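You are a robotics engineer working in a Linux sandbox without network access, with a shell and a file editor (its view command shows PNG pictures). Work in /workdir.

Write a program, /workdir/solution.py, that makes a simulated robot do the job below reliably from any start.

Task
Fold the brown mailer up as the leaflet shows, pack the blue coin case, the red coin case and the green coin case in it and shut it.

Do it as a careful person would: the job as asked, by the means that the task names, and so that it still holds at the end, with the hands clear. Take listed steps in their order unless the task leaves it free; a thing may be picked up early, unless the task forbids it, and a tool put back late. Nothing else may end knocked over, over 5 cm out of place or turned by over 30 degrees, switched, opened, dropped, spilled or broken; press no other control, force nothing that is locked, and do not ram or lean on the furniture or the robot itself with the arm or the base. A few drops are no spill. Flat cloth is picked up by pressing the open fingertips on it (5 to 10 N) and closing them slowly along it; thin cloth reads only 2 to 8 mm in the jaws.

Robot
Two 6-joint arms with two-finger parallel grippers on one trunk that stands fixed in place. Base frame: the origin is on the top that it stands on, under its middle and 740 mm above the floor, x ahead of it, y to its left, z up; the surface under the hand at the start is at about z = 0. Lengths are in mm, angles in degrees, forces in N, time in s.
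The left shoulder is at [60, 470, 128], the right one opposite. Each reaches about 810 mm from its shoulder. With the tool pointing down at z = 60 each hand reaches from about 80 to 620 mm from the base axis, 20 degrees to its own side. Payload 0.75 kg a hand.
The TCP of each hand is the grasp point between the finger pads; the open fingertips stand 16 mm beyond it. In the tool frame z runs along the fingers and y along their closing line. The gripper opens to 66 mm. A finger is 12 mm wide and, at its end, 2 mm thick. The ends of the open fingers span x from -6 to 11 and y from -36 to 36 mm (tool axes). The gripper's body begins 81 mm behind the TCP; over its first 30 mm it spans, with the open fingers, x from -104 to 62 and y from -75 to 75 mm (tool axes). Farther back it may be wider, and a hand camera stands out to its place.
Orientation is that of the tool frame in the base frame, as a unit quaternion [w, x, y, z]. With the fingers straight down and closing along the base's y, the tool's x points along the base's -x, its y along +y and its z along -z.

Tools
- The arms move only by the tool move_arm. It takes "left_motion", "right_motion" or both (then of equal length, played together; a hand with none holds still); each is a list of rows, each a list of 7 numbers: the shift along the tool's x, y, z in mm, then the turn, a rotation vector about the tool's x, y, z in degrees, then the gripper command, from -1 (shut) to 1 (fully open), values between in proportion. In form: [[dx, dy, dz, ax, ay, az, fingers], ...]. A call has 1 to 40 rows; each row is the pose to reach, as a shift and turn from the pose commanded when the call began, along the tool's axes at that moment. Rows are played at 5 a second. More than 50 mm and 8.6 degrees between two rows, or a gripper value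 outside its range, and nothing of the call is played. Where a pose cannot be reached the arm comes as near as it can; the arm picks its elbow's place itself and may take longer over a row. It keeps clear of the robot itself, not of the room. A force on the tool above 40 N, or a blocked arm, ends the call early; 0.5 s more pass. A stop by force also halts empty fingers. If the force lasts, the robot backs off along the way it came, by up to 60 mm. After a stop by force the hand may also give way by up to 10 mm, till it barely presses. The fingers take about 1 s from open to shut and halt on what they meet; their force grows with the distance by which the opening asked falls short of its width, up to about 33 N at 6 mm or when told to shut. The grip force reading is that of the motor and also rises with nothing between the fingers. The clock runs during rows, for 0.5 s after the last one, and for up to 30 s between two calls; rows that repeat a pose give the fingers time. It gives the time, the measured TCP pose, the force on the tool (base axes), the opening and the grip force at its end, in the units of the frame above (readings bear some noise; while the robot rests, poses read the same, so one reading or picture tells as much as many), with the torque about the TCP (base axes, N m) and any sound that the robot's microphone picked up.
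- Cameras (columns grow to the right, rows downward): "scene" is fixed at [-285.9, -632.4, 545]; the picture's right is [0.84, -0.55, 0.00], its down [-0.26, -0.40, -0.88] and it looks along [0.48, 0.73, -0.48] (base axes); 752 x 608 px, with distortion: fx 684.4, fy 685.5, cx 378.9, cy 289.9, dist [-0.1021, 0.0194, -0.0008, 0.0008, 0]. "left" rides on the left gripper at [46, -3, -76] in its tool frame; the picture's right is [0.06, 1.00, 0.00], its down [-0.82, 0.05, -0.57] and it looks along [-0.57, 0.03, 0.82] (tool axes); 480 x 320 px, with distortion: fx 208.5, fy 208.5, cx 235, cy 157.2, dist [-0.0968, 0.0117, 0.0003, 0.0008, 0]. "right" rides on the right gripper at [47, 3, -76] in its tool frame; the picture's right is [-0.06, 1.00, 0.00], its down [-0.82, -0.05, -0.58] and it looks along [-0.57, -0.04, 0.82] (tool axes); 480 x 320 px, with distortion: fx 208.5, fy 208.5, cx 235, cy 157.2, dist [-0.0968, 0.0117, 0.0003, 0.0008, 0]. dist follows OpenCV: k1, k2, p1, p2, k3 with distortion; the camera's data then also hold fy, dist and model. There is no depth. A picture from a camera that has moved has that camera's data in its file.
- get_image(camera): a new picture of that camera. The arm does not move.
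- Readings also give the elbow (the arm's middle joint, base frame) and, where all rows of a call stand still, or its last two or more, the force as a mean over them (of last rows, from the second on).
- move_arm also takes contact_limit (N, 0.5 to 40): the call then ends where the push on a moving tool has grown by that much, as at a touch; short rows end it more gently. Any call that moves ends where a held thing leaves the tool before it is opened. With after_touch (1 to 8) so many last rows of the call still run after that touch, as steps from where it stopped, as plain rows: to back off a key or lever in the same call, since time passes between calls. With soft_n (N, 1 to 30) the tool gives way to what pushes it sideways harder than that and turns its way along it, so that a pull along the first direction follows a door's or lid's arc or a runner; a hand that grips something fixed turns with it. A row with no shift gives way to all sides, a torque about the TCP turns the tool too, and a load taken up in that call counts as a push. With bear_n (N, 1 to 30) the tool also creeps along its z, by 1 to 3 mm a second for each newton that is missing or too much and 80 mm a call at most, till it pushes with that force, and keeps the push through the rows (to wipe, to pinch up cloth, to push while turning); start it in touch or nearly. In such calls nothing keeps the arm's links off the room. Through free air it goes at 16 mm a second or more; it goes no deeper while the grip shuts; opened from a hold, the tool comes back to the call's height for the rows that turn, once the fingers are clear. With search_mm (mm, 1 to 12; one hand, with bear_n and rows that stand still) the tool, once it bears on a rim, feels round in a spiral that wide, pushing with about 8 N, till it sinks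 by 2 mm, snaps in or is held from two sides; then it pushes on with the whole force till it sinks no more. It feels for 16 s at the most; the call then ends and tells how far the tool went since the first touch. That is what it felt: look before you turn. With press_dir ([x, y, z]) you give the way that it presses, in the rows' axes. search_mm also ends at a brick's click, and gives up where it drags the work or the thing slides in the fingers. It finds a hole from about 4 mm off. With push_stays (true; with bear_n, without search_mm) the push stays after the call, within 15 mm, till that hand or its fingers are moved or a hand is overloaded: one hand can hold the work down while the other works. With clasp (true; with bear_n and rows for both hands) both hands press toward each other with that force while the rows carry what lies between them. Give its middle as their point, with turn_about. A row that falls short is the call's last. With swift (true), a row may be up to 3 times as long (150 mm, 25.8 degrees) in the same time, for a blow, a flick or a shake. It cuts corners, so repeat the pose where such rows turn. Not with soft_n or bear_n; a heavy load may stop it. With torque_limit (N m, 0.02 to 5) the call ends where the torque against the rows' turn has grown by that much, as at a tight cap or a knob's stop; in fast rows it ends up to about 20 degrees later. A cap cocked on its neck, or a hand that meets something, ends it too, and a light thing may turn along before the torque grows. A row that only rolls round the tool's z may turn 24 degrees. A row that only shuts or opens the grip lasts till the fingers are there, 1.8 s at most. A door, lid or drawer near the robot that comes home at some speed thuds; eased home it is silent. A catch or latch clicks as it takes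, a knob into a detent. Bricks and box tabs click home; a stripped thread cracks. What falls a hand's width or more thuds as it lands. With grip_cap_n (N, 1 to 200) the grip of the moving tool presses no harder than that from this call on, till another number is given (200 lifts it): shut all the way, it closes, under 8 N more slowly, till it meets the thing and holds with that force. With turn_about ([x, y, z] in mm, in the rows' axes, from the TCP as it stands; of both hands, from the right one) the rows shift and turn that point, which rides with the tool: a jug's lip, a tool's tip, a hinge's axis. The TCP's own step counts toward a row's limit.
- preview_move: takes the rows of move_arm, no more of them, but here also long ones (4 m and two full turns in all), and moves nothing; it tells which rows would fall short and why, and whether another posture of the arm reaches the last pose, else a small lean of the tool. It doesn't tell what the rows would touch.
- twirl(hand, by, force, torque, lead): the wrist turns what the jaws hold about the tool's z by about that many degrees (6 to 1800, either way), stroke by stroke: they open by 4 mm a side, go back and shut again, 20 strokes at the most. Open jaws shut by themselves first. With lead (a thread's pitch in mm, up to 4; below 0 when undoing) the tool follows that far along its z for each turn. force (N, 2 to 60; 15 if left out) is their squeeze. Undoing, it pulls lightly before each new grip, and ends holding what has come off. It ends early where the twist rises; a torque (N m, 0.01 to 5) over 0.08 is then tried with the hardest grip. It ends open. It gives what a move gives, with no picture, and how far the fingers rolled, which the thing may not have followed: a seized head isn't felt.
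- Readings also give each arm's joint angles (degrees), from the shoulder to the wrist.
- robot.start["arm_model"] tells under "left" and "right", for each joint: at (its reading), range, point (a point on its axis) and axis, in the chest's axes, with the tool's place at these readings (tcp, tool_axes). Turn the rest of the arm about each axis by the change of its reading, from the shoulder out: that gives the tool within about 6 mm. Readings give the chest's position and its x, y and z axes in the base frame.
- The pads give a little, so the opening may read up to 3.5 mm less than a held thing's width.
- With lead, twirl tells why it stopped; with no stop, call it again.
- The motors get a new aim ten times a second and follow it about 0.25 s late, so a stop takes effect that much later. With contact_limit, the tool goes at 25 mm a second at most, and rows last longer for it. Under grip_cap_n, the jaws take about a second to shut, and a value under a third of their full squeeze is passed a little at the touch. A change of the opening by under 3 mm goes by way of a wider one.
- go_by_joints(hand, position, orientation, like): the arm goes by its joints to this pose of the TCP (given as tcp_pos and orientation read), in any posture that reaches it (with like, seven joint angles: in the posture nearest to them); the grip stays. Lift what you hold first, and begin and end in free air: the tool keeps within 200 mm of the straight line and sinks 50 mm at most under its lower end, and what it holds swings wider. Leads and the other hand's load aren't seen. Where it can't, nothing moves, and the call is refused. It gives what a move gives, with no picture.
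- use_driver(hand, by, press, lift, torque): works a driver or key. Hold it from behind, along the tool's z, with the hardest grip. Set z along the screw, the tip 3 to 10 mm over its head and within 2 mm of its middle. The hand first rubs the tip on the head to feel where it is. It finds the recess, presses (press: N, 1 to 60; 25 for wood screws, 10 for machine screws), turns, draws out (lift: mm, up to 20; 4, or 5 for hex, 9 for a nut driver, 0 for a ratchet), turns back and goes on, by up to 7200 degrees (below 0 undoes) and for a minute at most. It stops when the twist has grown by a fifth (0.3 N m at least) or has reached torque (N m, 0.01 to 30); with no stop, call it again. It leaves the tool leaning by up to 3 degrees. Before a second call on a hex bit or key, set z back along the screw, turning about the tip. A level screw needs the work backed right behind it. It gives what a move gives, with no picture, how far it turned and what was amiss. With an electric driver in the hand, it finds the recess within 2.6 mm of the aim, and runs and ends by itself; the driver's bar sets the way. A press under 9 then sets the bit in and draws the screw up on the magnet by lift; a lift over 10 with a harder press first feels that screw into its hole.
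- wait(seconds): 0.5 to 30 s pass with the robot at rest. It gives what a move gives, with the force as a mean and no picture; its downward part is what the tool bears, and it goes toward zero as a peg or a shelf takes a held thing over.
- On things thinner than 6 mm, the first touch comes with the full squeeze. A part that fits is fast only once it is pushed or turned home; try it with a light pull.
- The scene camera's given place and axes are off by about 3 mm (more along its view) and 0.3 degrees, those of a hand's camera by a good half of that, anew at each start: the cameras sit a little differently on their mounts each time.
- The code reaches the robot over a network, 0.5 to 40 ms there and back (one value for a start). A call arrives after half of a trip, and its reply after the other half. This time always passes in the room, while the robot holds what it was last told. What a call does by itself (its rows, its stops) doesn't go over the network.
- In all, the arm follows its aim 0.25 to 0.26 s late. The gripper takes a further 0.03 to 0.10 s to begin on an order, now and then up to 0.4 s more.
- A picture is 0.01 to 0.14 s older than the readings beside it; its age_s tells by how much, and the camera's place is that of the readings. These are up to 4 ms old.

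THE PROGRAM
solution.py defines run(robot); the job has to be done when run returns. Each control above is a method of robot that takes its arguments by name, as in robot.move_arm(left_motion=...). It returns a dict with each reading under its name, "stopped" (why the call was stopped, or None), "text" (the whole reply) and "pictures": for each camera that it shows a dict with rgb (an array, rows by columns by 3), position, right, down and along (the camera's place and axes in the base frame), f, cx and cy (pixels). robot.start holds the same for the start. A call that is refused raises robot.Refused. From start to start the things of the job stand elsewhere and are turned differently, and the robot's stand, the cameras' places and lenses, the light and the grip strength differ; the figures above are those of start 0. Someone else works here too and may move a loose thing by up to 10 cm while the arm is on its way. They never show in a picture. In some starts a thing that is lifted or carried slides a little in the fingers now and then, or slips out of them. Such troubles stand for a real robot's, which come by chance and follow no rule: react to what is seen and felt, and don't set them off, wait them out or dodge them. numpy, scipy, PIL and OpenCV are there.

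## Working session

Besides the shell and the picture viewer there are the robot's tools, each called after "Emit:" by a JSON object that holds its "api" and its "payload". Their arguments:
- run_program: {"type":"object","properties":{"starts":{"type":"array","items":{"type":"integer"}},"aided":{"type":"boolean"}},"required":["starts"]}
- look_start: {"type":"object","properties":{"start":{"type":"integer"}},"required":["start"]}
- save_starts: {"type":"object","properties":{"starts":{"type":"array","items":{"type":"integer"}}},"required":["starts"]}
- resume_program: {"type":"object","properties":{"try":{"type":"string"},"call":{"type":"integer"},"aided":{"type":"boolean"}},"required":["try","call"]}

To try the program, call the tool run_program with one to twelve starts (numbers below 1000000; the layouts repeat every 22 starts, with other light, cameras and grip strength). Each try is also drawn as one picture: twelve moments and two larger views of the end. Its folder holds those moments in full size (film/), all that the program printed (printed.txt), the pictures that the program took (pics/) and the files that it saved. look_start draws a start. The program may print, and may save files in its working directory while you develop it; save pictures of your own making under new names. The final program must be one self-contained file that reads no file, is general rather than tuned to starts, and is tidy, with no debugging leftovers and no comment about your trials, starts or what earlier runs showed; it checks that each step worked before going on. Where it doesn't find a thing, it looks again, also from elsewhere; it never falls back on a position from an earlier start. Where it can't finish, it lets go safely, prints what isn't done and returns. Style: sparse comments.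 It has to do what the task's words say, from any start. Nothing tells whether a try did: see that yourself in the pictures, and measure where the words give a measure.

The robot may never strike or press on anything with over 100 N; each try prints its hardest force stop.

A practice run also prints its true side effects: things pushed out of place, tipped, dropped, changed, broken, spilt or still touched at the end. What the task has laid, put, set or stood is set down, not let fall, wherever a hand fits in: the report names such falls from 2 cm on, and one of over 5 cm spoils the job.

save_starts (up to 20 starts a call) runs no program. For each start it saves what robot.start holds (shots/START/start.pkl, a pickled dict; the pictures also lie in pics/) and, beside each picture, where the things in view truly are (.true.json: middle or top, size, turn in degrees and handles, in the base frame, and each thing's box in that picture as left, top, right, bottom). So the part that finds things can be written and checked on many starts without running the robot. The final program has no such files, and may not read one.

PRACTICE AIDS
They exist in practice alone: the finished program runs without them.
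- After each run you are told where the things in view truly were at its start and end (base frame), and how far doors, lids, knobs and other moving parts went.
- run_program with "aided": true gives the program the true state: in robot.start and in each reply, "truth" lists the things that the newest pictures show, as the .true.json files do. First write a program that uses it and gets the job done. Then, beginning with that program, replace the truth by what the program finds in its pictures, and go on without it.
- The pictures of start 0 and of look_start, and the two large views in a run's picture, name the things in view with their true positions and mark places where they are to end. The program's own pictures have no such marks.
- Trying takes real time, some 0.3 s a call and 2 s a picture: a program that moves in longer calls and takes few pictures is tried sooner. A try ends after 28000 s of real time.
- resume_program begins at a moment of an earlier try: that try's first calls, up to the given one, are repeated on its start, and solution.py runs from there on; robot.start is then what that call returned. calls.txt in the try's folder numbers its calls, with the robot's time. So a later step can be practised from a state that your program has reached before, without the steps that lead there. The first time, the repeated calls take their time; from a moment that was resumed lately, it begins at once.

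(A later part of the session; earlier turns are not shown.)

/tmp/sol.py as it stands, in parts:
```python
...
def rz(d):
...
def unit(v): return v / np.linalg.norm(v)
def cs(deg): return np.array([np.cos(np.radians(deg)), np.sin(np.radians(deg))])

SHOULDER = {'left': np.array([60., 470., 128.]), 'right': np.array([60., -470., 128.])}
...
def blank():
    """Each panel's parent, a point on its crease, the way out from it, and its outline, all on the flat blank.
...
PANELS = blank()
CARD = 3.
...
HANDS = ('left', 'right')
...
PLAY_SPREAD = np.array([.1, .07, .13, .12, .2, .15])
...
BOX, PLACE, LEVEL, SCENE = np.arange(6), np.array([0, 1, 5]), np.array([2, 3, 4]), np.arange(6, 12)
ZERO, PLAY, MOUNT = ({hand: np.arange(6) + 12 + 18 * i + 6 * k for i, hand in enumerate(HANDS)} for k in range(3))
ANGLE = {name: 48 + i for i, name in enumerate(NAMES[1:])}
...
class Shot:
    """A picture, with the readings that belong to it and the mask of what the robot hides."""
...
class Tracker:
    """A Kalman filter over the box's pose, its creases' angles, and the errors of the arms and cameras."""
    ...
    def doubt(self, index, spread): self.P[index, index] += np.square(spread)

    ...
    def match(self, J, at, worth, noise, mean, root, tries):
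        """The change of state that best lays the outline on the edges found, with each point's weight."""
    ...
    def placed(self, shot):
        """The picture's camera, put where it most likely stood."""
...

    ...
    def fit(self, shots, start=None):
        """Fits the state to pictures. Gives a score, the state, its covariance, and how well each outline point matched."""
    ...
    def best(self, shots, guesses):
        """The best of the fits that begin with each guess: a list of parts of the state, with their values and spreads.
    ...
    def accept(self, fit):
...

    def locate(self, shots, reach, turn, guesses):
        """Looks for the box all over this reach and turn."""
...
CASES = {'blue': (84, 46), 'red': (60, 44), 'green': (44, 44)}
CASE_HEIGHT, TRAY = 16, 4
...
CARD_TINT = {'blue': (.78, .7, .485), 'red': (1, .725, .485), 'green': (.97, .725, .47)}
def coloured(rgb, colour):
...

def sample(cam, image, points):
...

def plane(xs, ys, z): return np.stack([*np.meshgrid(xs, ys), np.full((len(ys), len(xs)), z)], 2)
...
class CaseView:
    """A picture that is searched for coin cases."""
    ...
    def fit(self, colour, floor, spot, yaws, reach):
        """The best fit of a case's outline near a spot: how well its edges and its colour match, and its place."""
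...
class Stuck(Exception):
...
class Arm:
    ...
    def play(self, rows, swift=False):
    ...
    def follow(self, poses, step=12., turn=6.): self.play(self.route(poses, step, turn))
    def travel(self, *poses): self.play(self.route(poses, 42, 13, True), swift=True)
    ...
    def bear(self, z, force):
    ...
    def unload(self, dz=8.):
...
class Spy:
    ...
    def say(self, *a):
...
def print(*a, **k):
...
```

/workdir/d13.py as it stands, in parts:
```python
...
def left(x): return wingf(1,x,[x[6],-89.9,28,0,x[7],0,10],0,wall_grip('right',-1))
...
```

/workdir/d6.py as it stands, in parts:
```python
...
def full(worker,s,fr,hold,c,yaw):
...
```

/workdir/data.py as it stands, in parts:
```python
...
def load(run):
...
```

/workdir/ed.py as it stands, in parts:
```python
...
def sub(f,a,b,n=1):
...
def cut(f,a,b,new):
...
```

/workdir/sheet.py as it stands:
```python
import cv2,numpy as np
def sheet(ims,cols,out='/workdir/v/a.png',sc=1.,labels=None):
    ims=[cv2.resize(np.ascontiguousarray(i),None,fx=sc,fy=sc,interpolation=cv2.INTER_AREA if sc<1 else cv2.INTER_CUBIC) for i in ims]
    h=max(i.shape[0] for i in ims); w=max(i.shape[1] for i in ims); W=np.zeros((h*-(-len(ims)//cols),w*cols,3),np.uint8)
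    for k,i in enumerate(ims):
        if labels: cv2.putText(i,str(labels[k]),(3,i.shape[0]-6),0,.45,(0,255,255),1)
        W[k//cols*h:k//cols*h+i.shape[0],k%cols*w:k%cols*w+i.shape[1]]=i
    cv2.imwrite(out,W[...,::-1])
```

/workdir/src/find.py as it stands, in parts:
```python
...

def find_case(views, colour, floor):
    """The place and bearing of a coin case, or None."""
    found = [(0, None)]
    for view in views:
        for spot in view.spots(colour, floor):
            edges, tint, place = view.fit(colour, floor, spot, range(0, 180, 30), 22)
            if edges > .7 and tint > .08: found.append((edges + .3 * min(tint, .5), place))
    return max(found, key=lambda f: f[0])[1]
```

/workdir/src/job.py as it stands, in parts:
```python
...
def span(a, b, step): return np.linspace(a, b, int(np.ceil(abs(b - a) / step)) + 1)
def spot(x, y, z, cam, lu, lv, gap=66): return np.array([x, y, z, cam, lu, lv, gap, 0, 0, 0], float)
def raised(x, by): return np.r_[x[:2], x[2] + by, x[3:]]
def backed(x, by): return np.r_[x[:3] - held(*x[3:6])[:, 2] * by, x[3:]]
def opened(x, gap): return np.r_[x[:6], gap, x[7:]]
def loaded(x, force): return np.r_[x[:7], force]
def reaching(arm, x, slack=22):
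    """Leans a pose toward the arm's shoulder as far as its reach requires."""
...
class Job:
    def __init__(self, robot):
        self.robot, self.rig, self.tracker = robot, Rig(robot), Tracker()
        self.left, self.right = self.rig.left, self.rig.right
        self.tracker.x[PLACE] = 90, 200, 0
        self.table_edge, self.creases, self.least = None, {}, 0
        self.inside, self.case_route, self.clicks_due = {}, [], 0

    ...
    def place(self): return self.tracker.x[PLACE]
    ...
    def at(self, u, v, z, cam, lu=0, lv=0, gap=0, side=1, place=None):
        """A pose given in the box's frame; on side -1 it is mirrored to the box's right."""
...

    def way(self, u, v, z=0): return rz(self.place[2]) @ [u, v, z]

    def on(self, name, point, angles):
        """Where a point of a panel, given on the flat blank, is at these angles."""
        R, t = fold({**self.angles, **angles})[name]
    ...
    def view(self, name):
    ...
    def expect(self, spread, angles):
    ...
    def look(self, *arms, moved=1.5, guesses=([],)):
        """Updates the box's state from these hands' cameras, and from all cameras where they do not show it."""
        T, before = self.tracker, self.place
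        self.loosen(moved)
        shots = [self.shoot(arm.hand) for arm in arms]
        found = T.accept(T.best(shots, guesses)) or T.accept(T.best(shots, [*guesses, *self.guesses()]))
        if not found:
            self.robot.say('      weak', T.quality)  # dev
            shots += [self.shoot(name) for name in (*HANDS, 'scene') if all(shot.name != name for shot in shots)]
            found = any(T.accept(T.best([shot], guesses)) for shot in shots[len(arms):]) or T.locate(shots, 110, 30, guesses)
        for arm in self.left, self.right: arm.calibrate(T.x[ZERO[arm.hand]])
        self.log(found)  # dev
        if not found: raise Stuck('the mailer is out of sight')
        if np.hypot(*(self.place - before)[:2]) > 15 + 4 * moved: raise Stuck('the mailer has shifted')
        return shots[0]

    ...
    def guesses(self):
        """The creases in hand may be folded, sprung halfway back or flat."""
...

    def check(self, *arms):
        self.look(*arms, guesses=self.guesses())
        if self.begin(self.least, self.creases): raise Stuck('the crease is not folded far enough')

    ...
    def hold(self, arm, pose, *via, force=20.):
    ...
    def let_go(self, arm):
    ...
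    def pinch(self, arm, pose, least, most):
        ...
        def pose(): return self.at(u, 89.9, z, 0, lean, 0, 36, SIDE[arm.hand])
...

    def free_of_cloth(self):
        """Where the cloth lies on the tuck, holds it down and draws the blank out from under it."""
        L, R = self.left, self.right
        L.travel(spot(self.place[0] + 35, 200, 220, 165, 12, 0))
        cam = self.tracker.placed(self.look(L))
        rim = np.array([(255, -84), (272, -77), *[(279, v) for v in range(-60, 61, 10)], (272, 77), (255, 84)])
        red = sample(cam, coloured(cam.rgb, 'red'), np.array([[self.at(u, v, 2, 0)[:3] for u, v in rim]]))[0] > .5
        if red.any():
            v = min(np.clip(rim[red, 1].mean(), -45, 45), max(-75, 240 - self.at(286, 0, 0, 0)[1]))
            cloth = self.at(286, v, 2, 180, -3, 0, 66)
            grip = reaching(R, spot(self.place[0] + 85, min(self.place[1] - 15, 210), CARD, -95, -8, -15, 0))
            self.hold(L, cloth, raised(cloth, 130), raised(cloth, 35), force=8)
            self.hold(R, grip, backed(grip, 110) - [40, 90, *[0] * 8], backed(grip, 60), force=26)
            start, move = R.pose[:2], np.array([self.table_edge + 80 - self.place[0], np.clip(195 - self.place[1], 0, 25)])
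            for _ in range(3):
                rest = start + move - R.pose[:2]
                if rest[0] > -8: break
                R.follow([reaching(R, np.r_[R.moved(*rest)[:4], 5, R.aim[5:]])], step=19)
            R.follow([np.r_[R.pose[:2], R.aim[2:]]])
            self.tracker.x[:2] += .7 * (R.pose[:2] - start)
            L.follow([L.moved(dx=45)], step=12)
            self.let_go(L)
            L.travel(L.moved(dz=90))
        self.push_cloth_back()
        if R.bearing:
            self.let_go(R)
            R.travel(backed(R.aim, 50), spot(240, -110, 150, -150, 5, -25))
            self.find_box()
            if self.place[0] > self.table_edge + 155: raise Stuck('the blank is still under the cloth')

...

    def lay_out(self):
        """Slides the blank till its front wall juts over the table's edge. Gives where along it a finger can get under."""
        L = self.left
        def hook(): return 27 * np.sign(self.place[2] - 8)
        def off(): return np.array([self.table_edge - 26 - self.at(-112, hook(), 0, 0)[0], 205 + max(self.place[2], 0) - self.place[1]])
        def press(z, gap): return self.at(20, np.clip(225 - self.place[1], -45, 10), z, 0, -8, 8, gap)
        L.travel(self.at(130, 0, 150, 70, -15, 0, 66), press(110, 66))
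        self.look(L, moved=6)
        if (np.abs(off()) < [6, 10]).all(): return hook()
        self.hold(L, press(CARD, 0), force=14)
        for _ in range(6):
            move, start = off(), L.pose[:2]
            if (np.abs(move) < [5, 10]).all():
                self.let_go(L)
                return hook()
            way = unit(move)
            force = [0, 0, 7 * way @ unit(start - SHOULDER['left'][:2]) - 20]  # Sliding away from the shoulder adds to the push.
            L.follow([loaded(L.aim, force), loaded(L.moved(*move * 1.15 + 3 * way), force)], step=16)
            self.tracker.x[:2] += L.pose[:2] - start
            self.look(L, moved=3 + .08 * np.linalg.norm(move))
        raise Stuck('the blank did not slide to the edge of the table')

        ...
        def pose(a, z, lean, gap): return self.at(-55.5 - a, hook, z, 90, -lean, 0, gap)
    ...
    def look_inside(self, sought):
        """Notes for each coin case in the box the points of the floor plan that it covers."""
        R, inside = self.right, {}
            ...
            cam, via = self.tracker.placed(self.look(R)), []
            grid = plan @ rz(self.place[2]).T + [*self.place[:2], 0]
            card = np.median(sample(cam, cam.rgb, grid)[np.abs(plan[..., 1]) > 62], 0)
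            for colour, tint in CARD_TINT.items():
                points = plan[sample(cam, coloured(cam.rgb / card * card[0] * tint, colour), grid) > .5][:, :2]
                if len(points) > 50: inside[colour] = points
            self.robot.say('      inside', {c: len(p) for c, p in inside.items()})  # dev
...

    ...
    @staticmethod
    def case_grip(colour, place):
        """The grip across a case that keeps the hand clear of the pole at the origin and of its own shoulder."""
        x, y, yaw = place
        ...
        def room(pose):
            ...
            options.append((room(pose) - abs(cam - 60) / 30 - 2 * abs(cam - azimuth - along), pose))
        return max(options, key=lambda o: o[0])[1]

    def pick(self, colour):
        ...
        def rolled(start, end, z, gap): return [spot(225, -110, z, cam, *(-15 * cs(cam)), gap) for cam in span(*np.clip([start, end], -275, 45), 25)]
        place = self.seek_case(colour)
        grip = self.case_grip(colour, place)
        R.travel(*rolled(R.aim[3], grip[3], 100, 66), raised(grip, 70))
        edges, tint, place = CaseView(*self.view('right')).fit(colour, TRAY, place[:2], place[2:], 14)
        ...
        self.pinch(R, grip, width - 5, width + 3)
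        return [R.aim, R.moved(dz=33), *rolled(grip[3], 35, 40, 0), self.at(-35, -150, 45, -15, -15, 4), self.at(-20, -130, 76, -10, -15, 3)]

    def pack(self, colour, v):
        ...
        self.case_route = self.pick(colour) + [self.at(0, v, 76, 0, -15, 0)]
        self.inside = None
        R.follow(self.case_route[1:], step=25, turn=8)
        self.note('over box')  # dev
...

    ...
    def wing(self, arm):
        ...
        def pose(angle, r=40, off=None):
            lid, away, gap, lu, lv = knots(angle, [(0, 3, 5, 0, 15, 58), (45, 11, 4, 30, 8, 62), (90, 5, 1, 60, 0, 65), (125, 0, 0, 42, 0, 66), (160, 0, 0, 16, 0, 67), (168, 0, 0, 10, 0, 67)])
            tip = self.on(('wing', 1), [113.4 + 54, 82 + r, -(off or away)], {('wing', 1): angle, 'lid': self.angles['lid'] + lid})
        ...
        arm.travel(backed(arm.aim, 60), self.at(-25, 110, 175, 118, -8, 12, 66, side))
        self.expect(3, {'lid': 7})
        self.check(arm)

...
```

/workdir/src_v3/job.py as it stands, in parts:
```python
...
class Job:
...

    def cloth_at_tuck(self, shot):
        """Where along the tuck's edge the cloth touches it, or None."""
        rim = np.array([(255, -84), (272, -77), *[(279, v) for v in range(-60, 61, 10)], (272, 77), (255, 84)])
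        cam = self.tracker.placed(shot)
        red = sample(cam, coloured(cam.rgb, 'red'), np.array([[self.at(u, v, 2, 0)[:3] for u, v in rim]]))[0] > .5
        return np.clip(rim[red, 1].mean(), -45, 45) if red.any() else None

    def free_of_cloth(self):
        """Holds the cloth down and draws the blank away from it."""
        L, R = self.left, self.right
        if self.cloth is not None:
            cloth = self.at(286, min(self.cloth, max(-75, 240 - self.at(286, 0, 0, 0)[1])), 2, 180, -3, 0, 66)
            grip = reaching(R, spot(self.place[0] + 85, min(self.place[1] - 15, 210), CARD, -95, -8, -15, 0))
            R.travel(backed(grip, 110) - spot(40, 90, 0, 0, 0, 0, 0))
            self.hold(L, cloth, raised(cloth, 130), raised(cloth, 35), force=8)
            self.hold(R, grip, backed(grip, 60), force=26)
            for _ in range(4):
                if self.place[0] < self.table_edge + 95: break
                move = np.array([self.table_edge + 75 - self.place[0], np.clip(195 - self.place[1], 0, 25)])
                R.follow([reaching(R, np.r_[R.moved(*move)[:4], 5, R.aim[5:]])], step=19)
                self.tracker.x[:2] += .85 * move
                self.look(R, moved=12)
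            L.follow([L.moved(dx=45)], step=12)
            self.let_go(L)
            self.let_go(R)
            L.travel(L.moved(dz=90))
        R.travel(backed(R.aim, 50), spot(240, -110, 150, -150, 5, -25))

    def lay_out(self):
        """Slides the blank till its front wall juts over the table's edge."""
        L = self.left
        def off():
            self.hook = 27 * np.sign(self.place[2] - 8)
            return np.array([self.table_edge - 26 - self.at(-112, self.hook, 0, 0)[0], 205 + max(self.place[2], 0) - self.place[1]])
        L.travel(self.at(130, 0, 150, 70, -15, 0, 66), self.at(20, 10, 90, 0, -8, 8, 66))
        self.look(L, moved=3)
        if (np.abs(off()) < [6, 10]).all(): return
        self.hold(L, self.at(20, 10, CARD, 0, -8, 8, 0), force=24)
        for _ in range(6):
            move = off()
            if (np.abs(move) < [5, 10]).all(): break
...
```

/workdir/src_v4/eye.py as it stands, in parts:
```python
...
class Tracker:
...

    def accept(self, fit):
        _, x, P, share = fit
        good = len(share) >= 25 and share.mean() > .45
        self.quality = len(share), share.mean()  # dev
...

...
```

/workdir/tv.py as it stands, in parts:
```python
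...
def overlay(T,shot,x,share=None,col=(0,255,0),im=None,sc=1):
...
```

View /workdir/v/a.png

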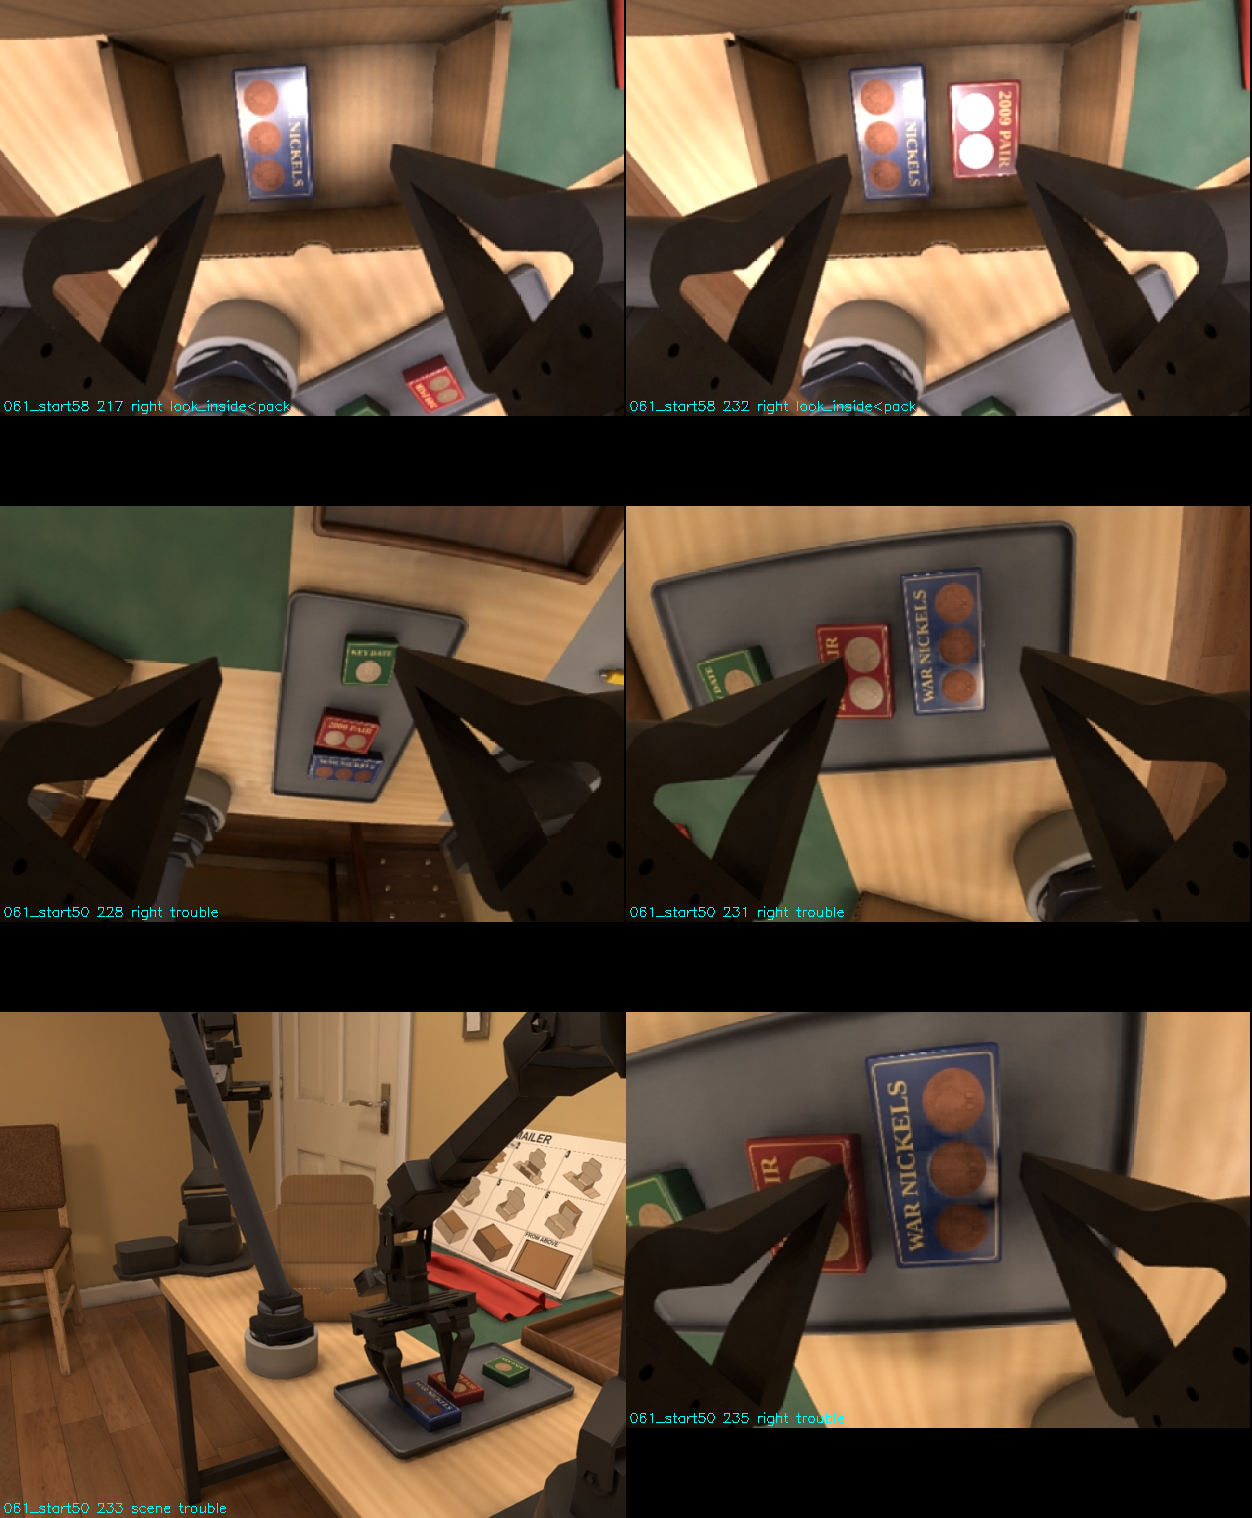

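```bash
cd /workdir && cat tv.py | head -30; cat > t12.py <<'E'
from tv import *
import glob,base64
for d in sorted(glob.glob('runs/061_start6*'))+sorted(glob.glob('runs/061_start5[5-9]')):
    log=pickle.load(open(d+'/log.pkl','rb')); marks=pickle.load(open(d+'/marks.pkl','rb'))
    for k,(n,tag,x,est) in enumerate(marks):
        if tag.startswith('check<wing'):
            side=1 if 'left' in tag else -1; hand='left' if side>0 else 'right'
            while log[n][1].get('camera')!=hand or log[n-1][0]=='get_image': n-=1
            S=pickle.loads(base64.b64decode(pickle.load(open(d+f'/snap_{hand}_wing.pkl','rb'))[2]))
            s=Shot(hand,log[n][2]['pictures'][hand],log[n-1][2]); out=''
            for moved in 1.5,5:
                T=Tracker(); T.x=marks[k-1][2].copy(); T.P=S['tracker'][1].copy(); T.expect(ANGLE['lid'],7,3)
                T.doubt(PLACE,[moved,moved,moved/2]); T.expect(LEVEL,0,[.7,.5,.5])
                for index in ANGLE.values(): T.doubt(index, .3 if abs(T.x[index]) < 3 else 1.2)
                for h in HANDS: T.expect(PLAY[h],0,PLAY_SPREAD)
                i=ANGLE['wing',side]; T.best([s],[[(i,a,sp)] for a,sp in((96,6),(48,16),(0,6))])
                out+=' | '+' '.join(f'{f[0]:.1f}/{f[1][i]:.0f}/{f[3].mean():.2f}' for f in T.fits)
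            print(d[5:],n,hand,out)
E
python3 t12.py
```

```text
"""Offline helpers for the tracker."""
import time,sys,pickle
for f in 'kin cam box par eye find arm'.split(): exec(open(f'/workdir/src/{f}.py').read())
from data import *
from sheet import sheet
np.set_printoptions(precision=1,suppress=True,linewidth=200)
def truth_state(d,T):
    b=d['box']; x=T.x
    x[:6]=[*b['centre'][:2],0,0,0,(b['yaw']+270)%360-180]
    for n,i in ANGLE.items(): x[i]=d['angles'].get(n,0)
    return x
def overlay(T,shot,x,share=None,col=(0,255,0),im=None,sc=1):
    im=cv2.resize(shot.cam.rgb,None,fx=sc,fy=sc,interpolation=cv2.INTER_CUBIC) if im is None else im
    uv,along,line,width,J=T.edges(shot,x)
    if len(uv)<1: return im
    at,worth=shot.peaks(uv,along,line,width,6); ok=((np.abs(at)<np.hypot(1.2,.7*width)[:,None])*worth).max(1)>.3
    for p,a,o,l in zip(uv,along,ok,line):
        p=(p+.5)*sc-.5
        cv2.line(im,tuple(np.int32((p-a*1.5*sc)*16)),tuple(np.int32((p+a*1.5*sc)*16)),((0,255,255) if l else col) if o else (255,0,255),1,cv2.LINE_AA,4)
    return im
def masked(shot,sc=1):
    im=shot.cam.rgb.copy(); e=cv2.morphologyEx(shot.free.astype(np.uint8),cv2.MORPH_GRADIENT,np.ones((2,2)))>0; im[e]=(60,90,255)
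    return cv2.resize(im,None,fx=sc,fy=sc,interpolation=cv2.INTER_CUBIC)
061_start61 326 left  | 32.7/96/0.69 27.1/48/0.63 29.0/-3/0.65 | 33.5/96/0.69 27.1/48/0.63 28.5/-3/0.64
061_start61 343 right  | 34.4/97/0.70 29.3/48/0.66 29.0/4/0.65 | 35.4/97/0.70 29.4/46/0.65 30.9/2/0.66
061_start62 288 left  | 25.9/98/0.64 20.8/50/0.59 22.1/3/0.61 | 25.9/98/0.64 22.1/50/0.60 21.4/4/0.60
061_start62 305 right  | 29.2/97/0.70 22.8/47/0.63 22.2/4/0.62 | 29.2/98/0.69 24.2/46/0.62 24.1/4/0.63
061_start63 273 left  | 32.0/97/0.67 29.1/51/0.65 30.8/-2/0.66 | 32.8/98/0.68 28.0/51/0.64 30.5/-2/0.66
061_start63 290 right  | -7.9/100/0.34 -6.8/60/0.36 -9.1/-3/0.34 | 8.2/99/0.48 18.6/63/0.62 9.9/-3/0.49
061_start55 284 left  | 34.0/97/0.69 30.3/55/0.66 28.8/4/0.65 | 33.5/97/0.69 29.5/51/0.66 28.8/4/0.65
061_start55 301 right  | 35.0/98/0.71 31.7/53/0.68 33.5/3/0.69 | 36.3/98/0.71 32.6/49/0.68 34.7/1/0.70
061_start56 310 left  | 32.6/98/0.69 26.9/49/0.63 27.8/-3/0.64 | 32.6/98/0.69 27.4/49/0.63 27.7/3/0.64
061_start56 327 right  | 28.9/97/0.69 21.1/46/0.60 22.3/-2/0.63 | 28.6/97/0.69 22.7/44/0.61 23.6/-2/0.63
061_start57 277 left  | 34.4/98/0.70 28.8/52/0.64 28.2/1/0.64 | 35.1/98/0.70 28.7/49/0.64 29.3/2/0.64
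061_start57 294 right  | 36.4/99/0.71 33.3/49/0.68 32.3/6/0.67 | 37.3/99/0.71 32.8/48/0.67 33.7/4/0.67
061_start58 250 left  | 31.8/97/0.69 25.9/52/0.62 26.0/-1/0.62 | 32.8/97/0.69 27.2/51/0.63 25.5/-1/0.62
061_start58 267 right  | 34.6/96/0.70 29.8/46/0.65 30.4/1/0.67 | 35.7/97/0.70 31.3/48/0.65 28.9/-1/0.64
061_start59 289 left  | 29.7/97/0.68 22.8/63/0.62 25.5/-3/0.64 | 30.3/97/0.69 22.5/61/0.61 24.2/-1/0.63
061_start59 306 right  | 37.9/97/0.74 33.5/46/0.69 32.7/-1/0.69 | 39.9/98/0.73 33.9/46/0.68 34.6/-1/0.68
```

```bash
cd /workdir && cp -r src src_v5 && cat ed.py && cat > p1.py <<'E'
from ed import *
sub('eye','''    def accept(self, fit):
        _, x, P, share = fit
        good = len(share) >= 25 and share.mean() > .45''','''    def accept(self, fit, points=25):
        _, x, P, share = fit
        good = len(share) >= points and share.mean() > .45''')
sub('job','''        found = T.accept(T.best(shots, guesses)) or T.accept(T.best(shots, [*guesses, *self.guesses()]))
''','''        wider = [[*guess, (PLACE, before, [7, 7, 3.5])] for guess in (*guesses, *self.guesses())]
        found = T.accept(T.best(shots, guesses)) or T.accept(T.best(shots, wider), 70)
''')
sub('job','''    def check(self, *arms):
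        self.look(*arms, guesses=self.guesses())''','''    def check(self, *arms, moved=1.5):
        self.look(*arms, moved=moved, guesses=self.guesses())''')
sub('job','''        self.expect(3, {'lid': 7})
        self.check(arm)''','''        self.expect(3, {'lid': 7})
        self.check(arm, moved=4)''')
sub('job','''[(0, 3, 5, 0, 15, 58), (45, 11, 4, 30, 8, 62), (90, 5, 1, 60, 0, 65)''','''[(0, 1, 5, 0, 15, 58), (45, 3, 4, 30, 8, 62), (90, 3, 1, 60, 0, 65)''')
sub('job','''        self.hold(L, press(CARD, 0), force=14)''','''        self.hold(L, press(CARD, 0), force=10)''')
sub('job','''7 * way @ unit(start - SHOULDER['left'][:2]) - 20]''','''10 * way @ unit(start - SHOULDER['left'][:2]) - 17]''')
cut('job','    def free_of_cloth(self):','    def lay_out(self):','''    def cloth_at_tuck(self, shot):
        """The points around the tuck, in the box's frame, on which the cloth lies."""
        cam = self.tracker.placed(shot)
        rim = np.array([(255, -84), (272, -77), *[(279, v) for v in range(-60, 61, 10)], (272, 77), (255, 84)])
        return rim[sample(cam, coloured(cam.rgb, 'red'), np.array([[self.at(u, v, 2, 0)[:3] for u, v in rim]]))[0] > .5]

    def view_cloth(self):
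        self.left.travel(spot(305, 200, 200, 180, 5, 0))
        return self.view('left')

    def free_of_cloth(self):
        L, R = self.left, self.right
        L.travel(spot(self.place[0] + 35, 200, 220, 165, 12, 0))
        covered = self.cloth_at_tuck(self.look(L))
        if len(covered):
            self.draw_blank_out(covered)
            self.unhook_cloth()
            self.let_go(R)
            R.travel(backed(R.aim, 50), spot(240, -110, 150, -150, 5, -25))
        self.push_cloth_back()

    def draw_blank_out(self, covered):
        """Holds the cloth down and draws the blank out from under it."""
        L, R = self.left, self.right
        v = min(np.clip(covered[:, 1].mean(), -45, 45), max(-75, 240 - self.at(286, 0, 0, 0)[1]))
        cloth = self.at(286, v, 2, 180, -3, 0, 66)
        grip = reaching(R, spot(self.place[0] + 85, min(self.place[1] - 15, 210), CARD, -95, -8, -15, 0))
        self.hold(L, cloth, raised(cloth, 130), raised(cloth, 35), force=8)
        self.hold(R, grip, backed(grip, 110) - [40, 90, *[0] * 8], backed(grip, 60), force=26)
        start, move = R.pose[:2], np.array([self.table_edge + 80 - self.place[0], np.clip(195 - self.place[1], 0, 25)])
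        for _ in range(3):
            rest = start + move - R.pose[:2]
            if rest[0] > -8: break
            R.follow([reaching(R, np.r_[R.moved(*rest)[:4], 5, R.aim[5:]])], step=19)
        R.follow([np.r_[R.pose[:2], R.aim[2:]]])
        self.tracker.x[:2] += .7 * (R.pose[:2] - start)
        L.follow([L.moved(dx=45)], step=12)
        self.let_go(L)
        L.travel(L.moved(dz=90))

    def unhook_cloth(self):
        """Where the cloth still clings to the tuck, pinches it up and pulls it off, straight away from the hand on the blank."""
        L, R = self.left, self.right
        for _ in range(4):
            shot, _ = self.view_cloth()
            found = self.tracker.locate([shot], 48, 15, [[]])
            self.log(found)  # dev
            if not found: raise Stuck('the blank is out of sight')
            clinging = self.cloth_at_tuck(shot)
            self.robot.say('      clinging', clinging.tolist())  # dev
            if not len(clinging): return
            snag = self.at(*clinging[np.argmin([self.at(u, v, 0, 0)[0] + 3 * abs(v - clinging[:, 1].mean()) for u, v in clinging])], 0, 0)[:2]
            way = unit(snag - R.pose[:2])
            fold = spot(*snag + 14 * way, 1, 180 + np.degrees(np.arctan2(way[1], way[0])), -3, 0, 44)
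            R.bear(R.pose[2], 30)
            self.hold(L, fold, raised(fold, 60), force=8)
            L.play([L.moved(gap=gap) for gap in span(44, 0, 6)] + [L.moved(gap=0)] * 2)
            self.note('pinched', L)  # dev
            L.follow([raised(L.unload(3), 0), loaded(np.r_[L.aim[:2] + 40 * way, 8, L.aim[3:]], [*12 * way, 0])], step=8)
            self.note('pulled', L)  # dev
            L.follow([loaded(np.r_[L.pose[:2], L.aim[2:]], [0, 0, 0])] + [loaded(np.r_[L.pose[:2], L.aim[2:6], 50, 0, 0, 0], [0, 0, 0])] * 2)
            L.travel(L.moved(dz=70))
        raise Stuck('the cloth clings to the blank')

    def push_cloth_back(self):
        """Pushes back any part of the cloth that reaches into the room that the folding needs."""
        L, limit = self.left, self.table_edge + 420
        grid = plane(np.arange(250, limit + 12, 3.), np.arange(20, 380, 3.), 3)
        for _ in range(5):
            _, cam = self.view_cloth()
            red = grid[cv2.erode(np.uint8(sample(cam, coloured(cam.rgb, 'red'), grid) > .5), np.ones((5, 5))) > 0]
            self.robot.say(f'[{self.robot.n}]   cloth', len(red), red[np.argmin(red[:, 0])] if len(red) else '')  # dev
            if not len(red) or red[:, 0].min() > limit: return
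            nearest = red[np.argmin(red[:, 0])]
            x, y, _ = red[np.linalg.norm(red - nearest, axis=1) < 22].mean(0)
            press = reaching(L, spot(x, y, 2, 90, -3, -10, 0))
            self.hold(L, press, raised(press, 50), force=8)
            L.follow([reaching(L, L.moved(dx=limit + 42 - x))], step=12)
            self.let_go(L)
            L.travel(L.moved(dz=60))

''')
E
python3 p1.py && cat > t13.py <<'E'
from tv import *
import glob,base64
rim = np.array([(255, -84), (272, -77), *[(279, v) for v in range(-60, 61, 10)], (272, 77), (255, 84)])
ims=[]
for r in '053_start25 053_start31 053_start33 053_start38 053_start5 053_start7 061_start44 061_start47 061_start49 061_start55 061_start61'.split():
    d='runs/'+r; log=pickle.load(open(d+'/log.pkl','rb'))
    n=int([l for l in open(d+'/notes.txt') if '  cloth' in l][0][1:].split(']')[0])
    S=pickle.loads(base64.b64decode(pickle.load(open(d+f'/snap_freeing_it_of_the_cloth.pkl','rb'))[2]))
    T=Tracker(); T.x,T.P=S['tracker']; b=[t for t in log[n][2]['truth'] if t['name']=='brown mailer'][0]
    T.x[:2]=np.array(b['centre'][:2])+[20,-15]
    for h in HANDS: T.expect(PLAY[h],0,PLAY_SPREAD)
    s=Shot('left',log[n][2]['pictures']['left'],log[n-1][2]); t0=time.time(); ok=T.locate([s],48,15,[[]]); p=T.x[PLACE]; cam=T.placed(s)
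    pts=np.c_[rim,np.full(len(rim),2)]@rz(p[2]).T+[*p[:2],0]
    print(r,ok,T.quality[0],round(T.quality[1],2),p-[*b['centre'][:2],(b['yaw']+270)%360-180],b['centre'],rim[sample(cam,coloured(cam.rgb,'red'),pts[None])[0]>.5].tolist(),round(time.time()-t0,1))
    ims.append(overlay(T,s,T.x,sc=.85)); del log
sheet(ims,3)
E
python3 t13.py
```

```text
"""Tiny patch helper: from ed import *; sub(file, old, new)"""
def sub(f,a,b,n=1):
    p=f'/workdir/src/{f}.py'; s=open(p).read(); assert s.count(a)>=1 and (n==0 or s.count(a)==n),(s.count(a),a); open(p,'w').write(s.replace(a,b))
def cut(f,a,b,new):
    p=f'/workdir/src/{f}.py'; s=open(p).read(); i=s.index(a); j=s.index(b,i+1); open(p,'w').write(s[:i]+new+s[j:])
053_start25 True 42 0.7 [2.2 3.8 0.1] [20.0, 178.0, 2.0] [] 0.6
053_start31 True 33 0.71 [-1.6 -2.5  0.3] [13.0, 190.0, 2.0] [] 0.6
053_start33 True 45 0.71 [7.4 0.1 0.4] [26.0, 203.0, 2.0] [] 0.6
053_start38 True 56 0.58 [ 6.1 -1.2  0. ] [80.0, 180.0, 2.0] [[272, -77], [279, -60], [279, -50], [279, -40], [279, -30], [279, -20], [279, -10], [279, 0], [279, 10], [279, 20], [279, 30], [279, 40], [279, 50]] 0.6
053_start5 True 54 0.59 [ 0.2 -3.8  0.5] [74.0, 261.0, 2.0] [[279, -20], [279, -10], [279, 0], [279, 10], [279, 20], [279, 30], [279, 40], [279, 50], [279, 60], [272, 77]] 0.6
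053_start7 True 49 0.71 [-2.8 -4.5  0.3] [56.0, 186.0, 2.0] [[279, -20], [279, -10], [279, 0], [279, 10], [279, 20], [279, 30], [279, 40], [279, 50], [279, 60], [272, 77]] 0.5
061_start44 True 41 0.66 [-3.8 -7.3  1.2] [23.0, 213.0, 2.0] [] 0.5
061_start47 True 46 0.66 [-1.2 -1.5  0.1] [51.0, 172.0, 2.0] [[272, -77], [279, -60]] 0.5
061_start49 True 55 0.7 [-1.1 -0.7 -0. ] [73.0, 264.0, 2.0] [[279, 20], [279, 30], [279, 40], [279, 50], [279, 60], [272, 77], [255, 84]] 0.6
061_start55 True 44 0.74 [ 3.4 -0.7  0.3] [26.0, 201.0, 2.0] [] 0.6
061_start61 True 43 0.71 [ 0.1 -6.1  1.3] [27.0, 170.0, 2.0] [] 0.6
```

View /workdir/v/a.png

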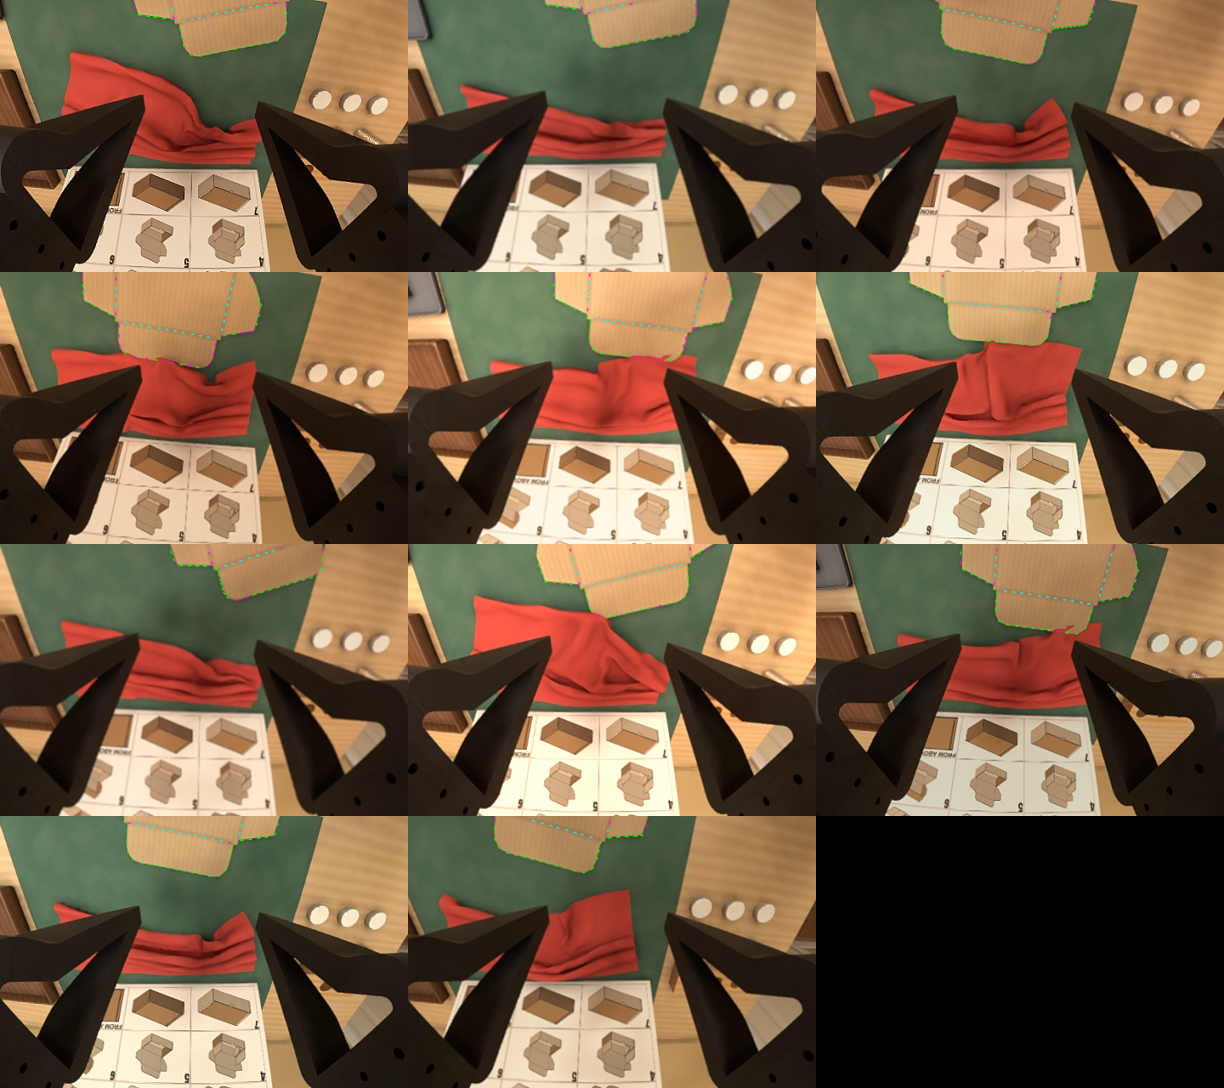

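```bash
cd /workdir && cat > p1.py <<'E'
from ed import *
cut('job','    def cloth_at_tuck(self, shot):','    def view_cloth(self):','''    def cloth_at_tuck(self, shot):
        """The points on the tuck and just around it where the cloth lies, in the box's frame, the farthest in first."""
        cam, plan = self.tracker.placed(shot), plane(np.arange(225, 281, 2.), np.arange(-84, 85, 2.), CARD)
        red = plan[sample(cam, coloured(cam.rgb, 'red'), self.placed(plan)) > .5][:, :2]
        depth = np.array([cv2.pointPolygonTest(np.float32(PANELS['tuck'][3]), tuple(point), True) for point in red])
        return red[np.argsort(-depth)][:np.sum(depth > -7)]

''')
sub('job','''    def way(self, u, v, z=0): return rz(self.place[2]) @ [u, v, z]
''','''    def way(self, u, v, z=0): return rz(self.place[2]) @ [u, v, z]

    def placed(self, points): return points @ rz(self.place[2]).T + [*self.place[:2], 0]
''')
sub('job','spot(305, 200, 200, 180, 5, 0)','spot(290, 200, 205, 180, 5, 0)')
cut('job',"            self.robot.say('      clinging'","            R.bear(R.pose[2], 30)",'''            self.robot.say('      clinging', len(clinging), clinging[:3].tolist())  # dev
            if len(clinging) < 4: return
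            fold = self.at(288, np.median(clinging[:5, 1]), 1, 180, -3, 0, 44)
            way = unit(fold[:2] - R.pose[:2])
''')
sub('job',"        if len(covered):\n","        if len(covered) > 3:\n")
sub('job',"L.follow([raised(L.unload(3), 0), loaded(","L.follow([L.unload(3), loaded(")
# cases
sub('job','''            grid = plan @ rz(self.place[2]).T + [*self.place[:2], 0]
            card = np.median(sample(cam, cam.rgb, grid)[np.abs(plan[..., 1]) > 62], 0)
            for colour, tint in CARD_TINT.items():
                points = plan[sample(cam, coloured(cam.rgb / card * card[0] * tint, colour), grid) > .5][:, :2]
''','''            grid, glare = self.placed(plan), cam.rgb.min(2) > 190
            card = np.median(sample(cam, cam.rgb, grid)[np.abs(plan[..., 1]) > 62], 0)
            for colour in self.carried:
                points = plan[sample(cam, coloured(cam.rgb / card * card[0] * CARD_TINT[colour], colour) & ~glare, grid) > .5][:, :2]
''')
sub('job',"self.inside, self.case_route, self.clicks_due = {}, [], 0","self.inside, self.carried, self.case_route, self.clicks_due = {}, set(), [], 0")
sub('job',"        self.inside = None\n","        self.inside, self.carried = None, self.carried | {colour}\n")
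sub('job','''    def case_grip(colour, place):
        """The grip across a case that keeps the hand clear of the pole at the origin and of its own shoulder."""''','''    def case_grips(colour, place):
        """The grips across a case, first the one that best keeps clear of the pole at the origin and of the arm's own shoulder."""''')
sub('job',"        return max(options, key=lambda o: o[0])[1]","        return [pose for _, pose in sorted(options, key=lambda option: -option[0])]")
cut('job',"        grip = self.case_grip(colour, place)\n        R.travel(*rolled","        return [R.aim, R.moved(dz=33)",'''        grip, width = self.case_grips(colour, place)[0], CASES[colour][1]
        R.travel(*rolled(R.aim[3], grip[3], 100, 66), raised(grip, 70))
        for reach, lower in (14, 28), (4, 0):
            view = CaseView(*self.view('right'))
            edges, tint, place = view.fit(colour, TRAY, place[:2], place[2:], reach)
            self.log_case(colour, place, edges, tint)  # dev
            grip = min(self.case_grips(colour, place), key=lambda pose: abs(pose[3] - R.aim[3]))
            if edges < .6 or tint < -.05 or abs(grip[3] - R.aim[3]) > 40: raise Stuck(f'the {colour} coin case is not where it was')
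            if lower: left, right = np.clip((view.room(colour, grip) - 2) / 2, 1.5, 33 - width / 2)
            self.robot.say('      room', left, right)  # dev
            grip = opened(np.r_[grip[:2] + cs(grip[3] + 90) * (left - right) / 2, grip[2:]], width + left + right)
            R.follow([raised(grip, 28), raised(grip, lower)], step=14 if lower else 7)
        self.pinch(R, grip, width - 5, width + 3)
''')
sub('find','''def find_case(views''','''    def room(self, colour, grip):
        """How far it is from either side of a case to its neighbours, along the closing line of this grip."""
        others, rooms = sum(mask for c, mask in self.masks.items() if c != colour), []
        for side in 1, -1:
            lane = plane(np.arange(-14, 15, 2.), side * (CASES[colour][1] / 2 + np.arange(26)), TRAY + 12) @ rz(grip[3]).T + [*grip[:2], 0]
            rooms.append(np.argmax(np.r_[sample(self.cam, others, lane).mean(1) > .3, True]))
        return np.array(rooms)

def find_case(views''')
E
python3 p1.py && cat > t14.py <<'E'
from tv import *
import glob,base64,re
for d in sorted(glob.glob('runs/061_*')):
    log=pickle.load(open(d+'/log.pkl','rb')); marks=pickle.load(open(d+'/marks.pkl','rb'))
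    for l in open(d+'/notes.txt'):
        m=re.match(r'\[(\d+)\]   case (\w+) \[(.*?)\] (.*\)) 0',l)
        if not m: continue
        n,c,place=int(m[1]),m[2],np.array(m[3].split(),float); x=[k for k in marks if k[0]<=n][-1][2]; T=Tracker(); T.x=x.copy()
        for h in HANDS: T.x[PLAY[h]]=0
        s=Shot('right',log[n][2]['pictures']['right'],log[n-1][2]); v=CaseView(s,T.placed(s))
        tr={t['name'].split()[0]:np.array(t['centre'][:2]) for t in log[n][2]['truth'] if 'coin case' in t['name'] and t['centre'][1]<0}
        out=f"{d[9:]} {n} {c} {v.room(c,np.r_[place[:2],0,place[2]])} {[round(np.linalg.norm(p-tr[c])-45) for k,p in tr.items() if k!=c]}"
        if log[n+1][2].get('stopped'):
            for k in (n+4,):
                s=Shot('right',log[k][2]['pictures']['right'],log[n+1][2]); v=CaseView(s,T.placed(s)); out+=str(v.fit(c,TRAY,place[:2],place[2:],4))
        print(out)
E
python3 t14.py
```

```text
start44 234 blue [26 26] [40, 125]
start44 250 red [26 26] [40]
start44 265 green [26 26] []
start47 251 blue [26 26] [41, 125]
start47 266 red [26 26] [40]
start47 281 green [26 26] []
start50 211 blue [26 26] [40, 125](np.float64(0.2895500247519853), np.float32(-0.0061507225), array([  73., -190.,   92.]))
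start50 231 blue [26  8] [13, 97](np.float64(0.8645123663228609), np.float32(0.3958594), array([  92.5, -194.5,   88. ]))
start50 251 blue [26  9] [13, 97](np.float64(0.8738631759254447), np.float32(0.40426025), array([  92.5, -195. ,   88. ]))
start50 271 blue [26  9] [14, 97](np.float64(0.8838573894317822), np.float32(0.39237303), array([  92.5, -194.5,   88. ]))
start55 227 blue [26 26] [40, 125]
start55 242 red [26 26] [40]
start55 257 green [26 26] []
start56 212 blue [26 26] [40, 125]
start56 231 blue [26 26] [40, 125]
start56 247 red [26 26] [40]
start56 268 red [26 26] [113]
start56 283 green [26 26] []
start57 218 blue [26 26] [40, 125]
start57 234 red [26 26] [40]
start57 250 green [26 26] []
start58 208 blue [26 26] [40, 125]
start58 223 red [26 26] [39]
start59 210 blue [26 26] [40, 125]
start59 226 red [26 26] [40]
start59 241 green [26 26] []
start59 262 green [26 26] []
start61 248 blue [26 26] [40, 125]
start61 263 red [26 26] [40]
start61 278 green [26 26] []
start61 299 green [26 26] []
start62 231 blue [26 26] [40, 125]
start62 246 red [26 26] [40]
start62 261 green [26 26] []
start63 216 blue [26 26] [40, 125]
start63 231 red [26 26] [40]
start63 246 green [26 26] []
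```

```bash
cd /workdir && python3 - <<'E'
from ed import *
sub('job',"np.clip((view.room(colour, grip) - 2) / 2, 1.5,","np.clip(view.room(colour, grip) / 2, 1.5,")
E
./mk.py notes=1 until=back_wall && python3 fake.py start=5 lim=5 2>&1 | tail -8
```

```text
06:25:55
  t=303 side_wall<left_wall<attempt  n=4 L:innerL/g-1=-14@0
  t=304 side_wall<left_wall<attempt  n=6 L:innerL/g-1=-14@2
  t=306 side_wall<left_wall<attempt  n=2 L:innerL/g-1=-13@0
  t=307 side_wall<left_wall<attempt  n=3 L:innerL/rail=-6@2 L:innerL/g-1=-5@0
  t=308 side_wall<left_wall<attempt swift n=4 L:innerL/rail=2@0 L:pole=3@3 L:topL/f-1=5@0 L:innerL/f-1=5@1 L:outerL/f-1=5@0
ERROR 'FV' object has no attribute 'room'
ERROR AttributeError("'FV' object has no attribute 'room'") attempt:1575 <lambda>:1588 pack:1409 pick:1395
```

```bash
cd /workdir && grep -n "class FV" -A8 fake.py; sed -i 's/^\(\s*\)class FV.*/&\n\1    def room(self,*a): return np.array([26,26])/' fake.py; grep -n "class FV" -A4 fake.py; ./mk.py notes=1 until=back_wall
```

```text
70:class FV:
71-    def __init__(s,*a): pass
72-    def fit(s,colour,floor,at,*a): return (.9,.5,fk.cases[colour]) if floor<9 else (.8,.3,np.r_[at,0])
73-G['CaseView']=FV; G['find_case']=lambda v,colour,f:fk.cases[colour]
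74-init=G['Job'].__init__
75-def init2(self,robot): init(self,robot); fk.job=self
76-G['Job'].__init__=init2
77-play=G['Arm'].play
78-import inspect
70:class FV:
71-    def room(self,*a): return np.array([26,26])
72-    def __init__(s,*a): pass
73-    def fit(s,colour,floor,at,*a): return (.9,.5,fk.cases[colour]) if floor<9 else (.8,.3,np.r_[at,0])
74-G['CaseView']=FV; G['find_case']=lambda v,colour,f:fk.cases[colour]
06:26:13
```

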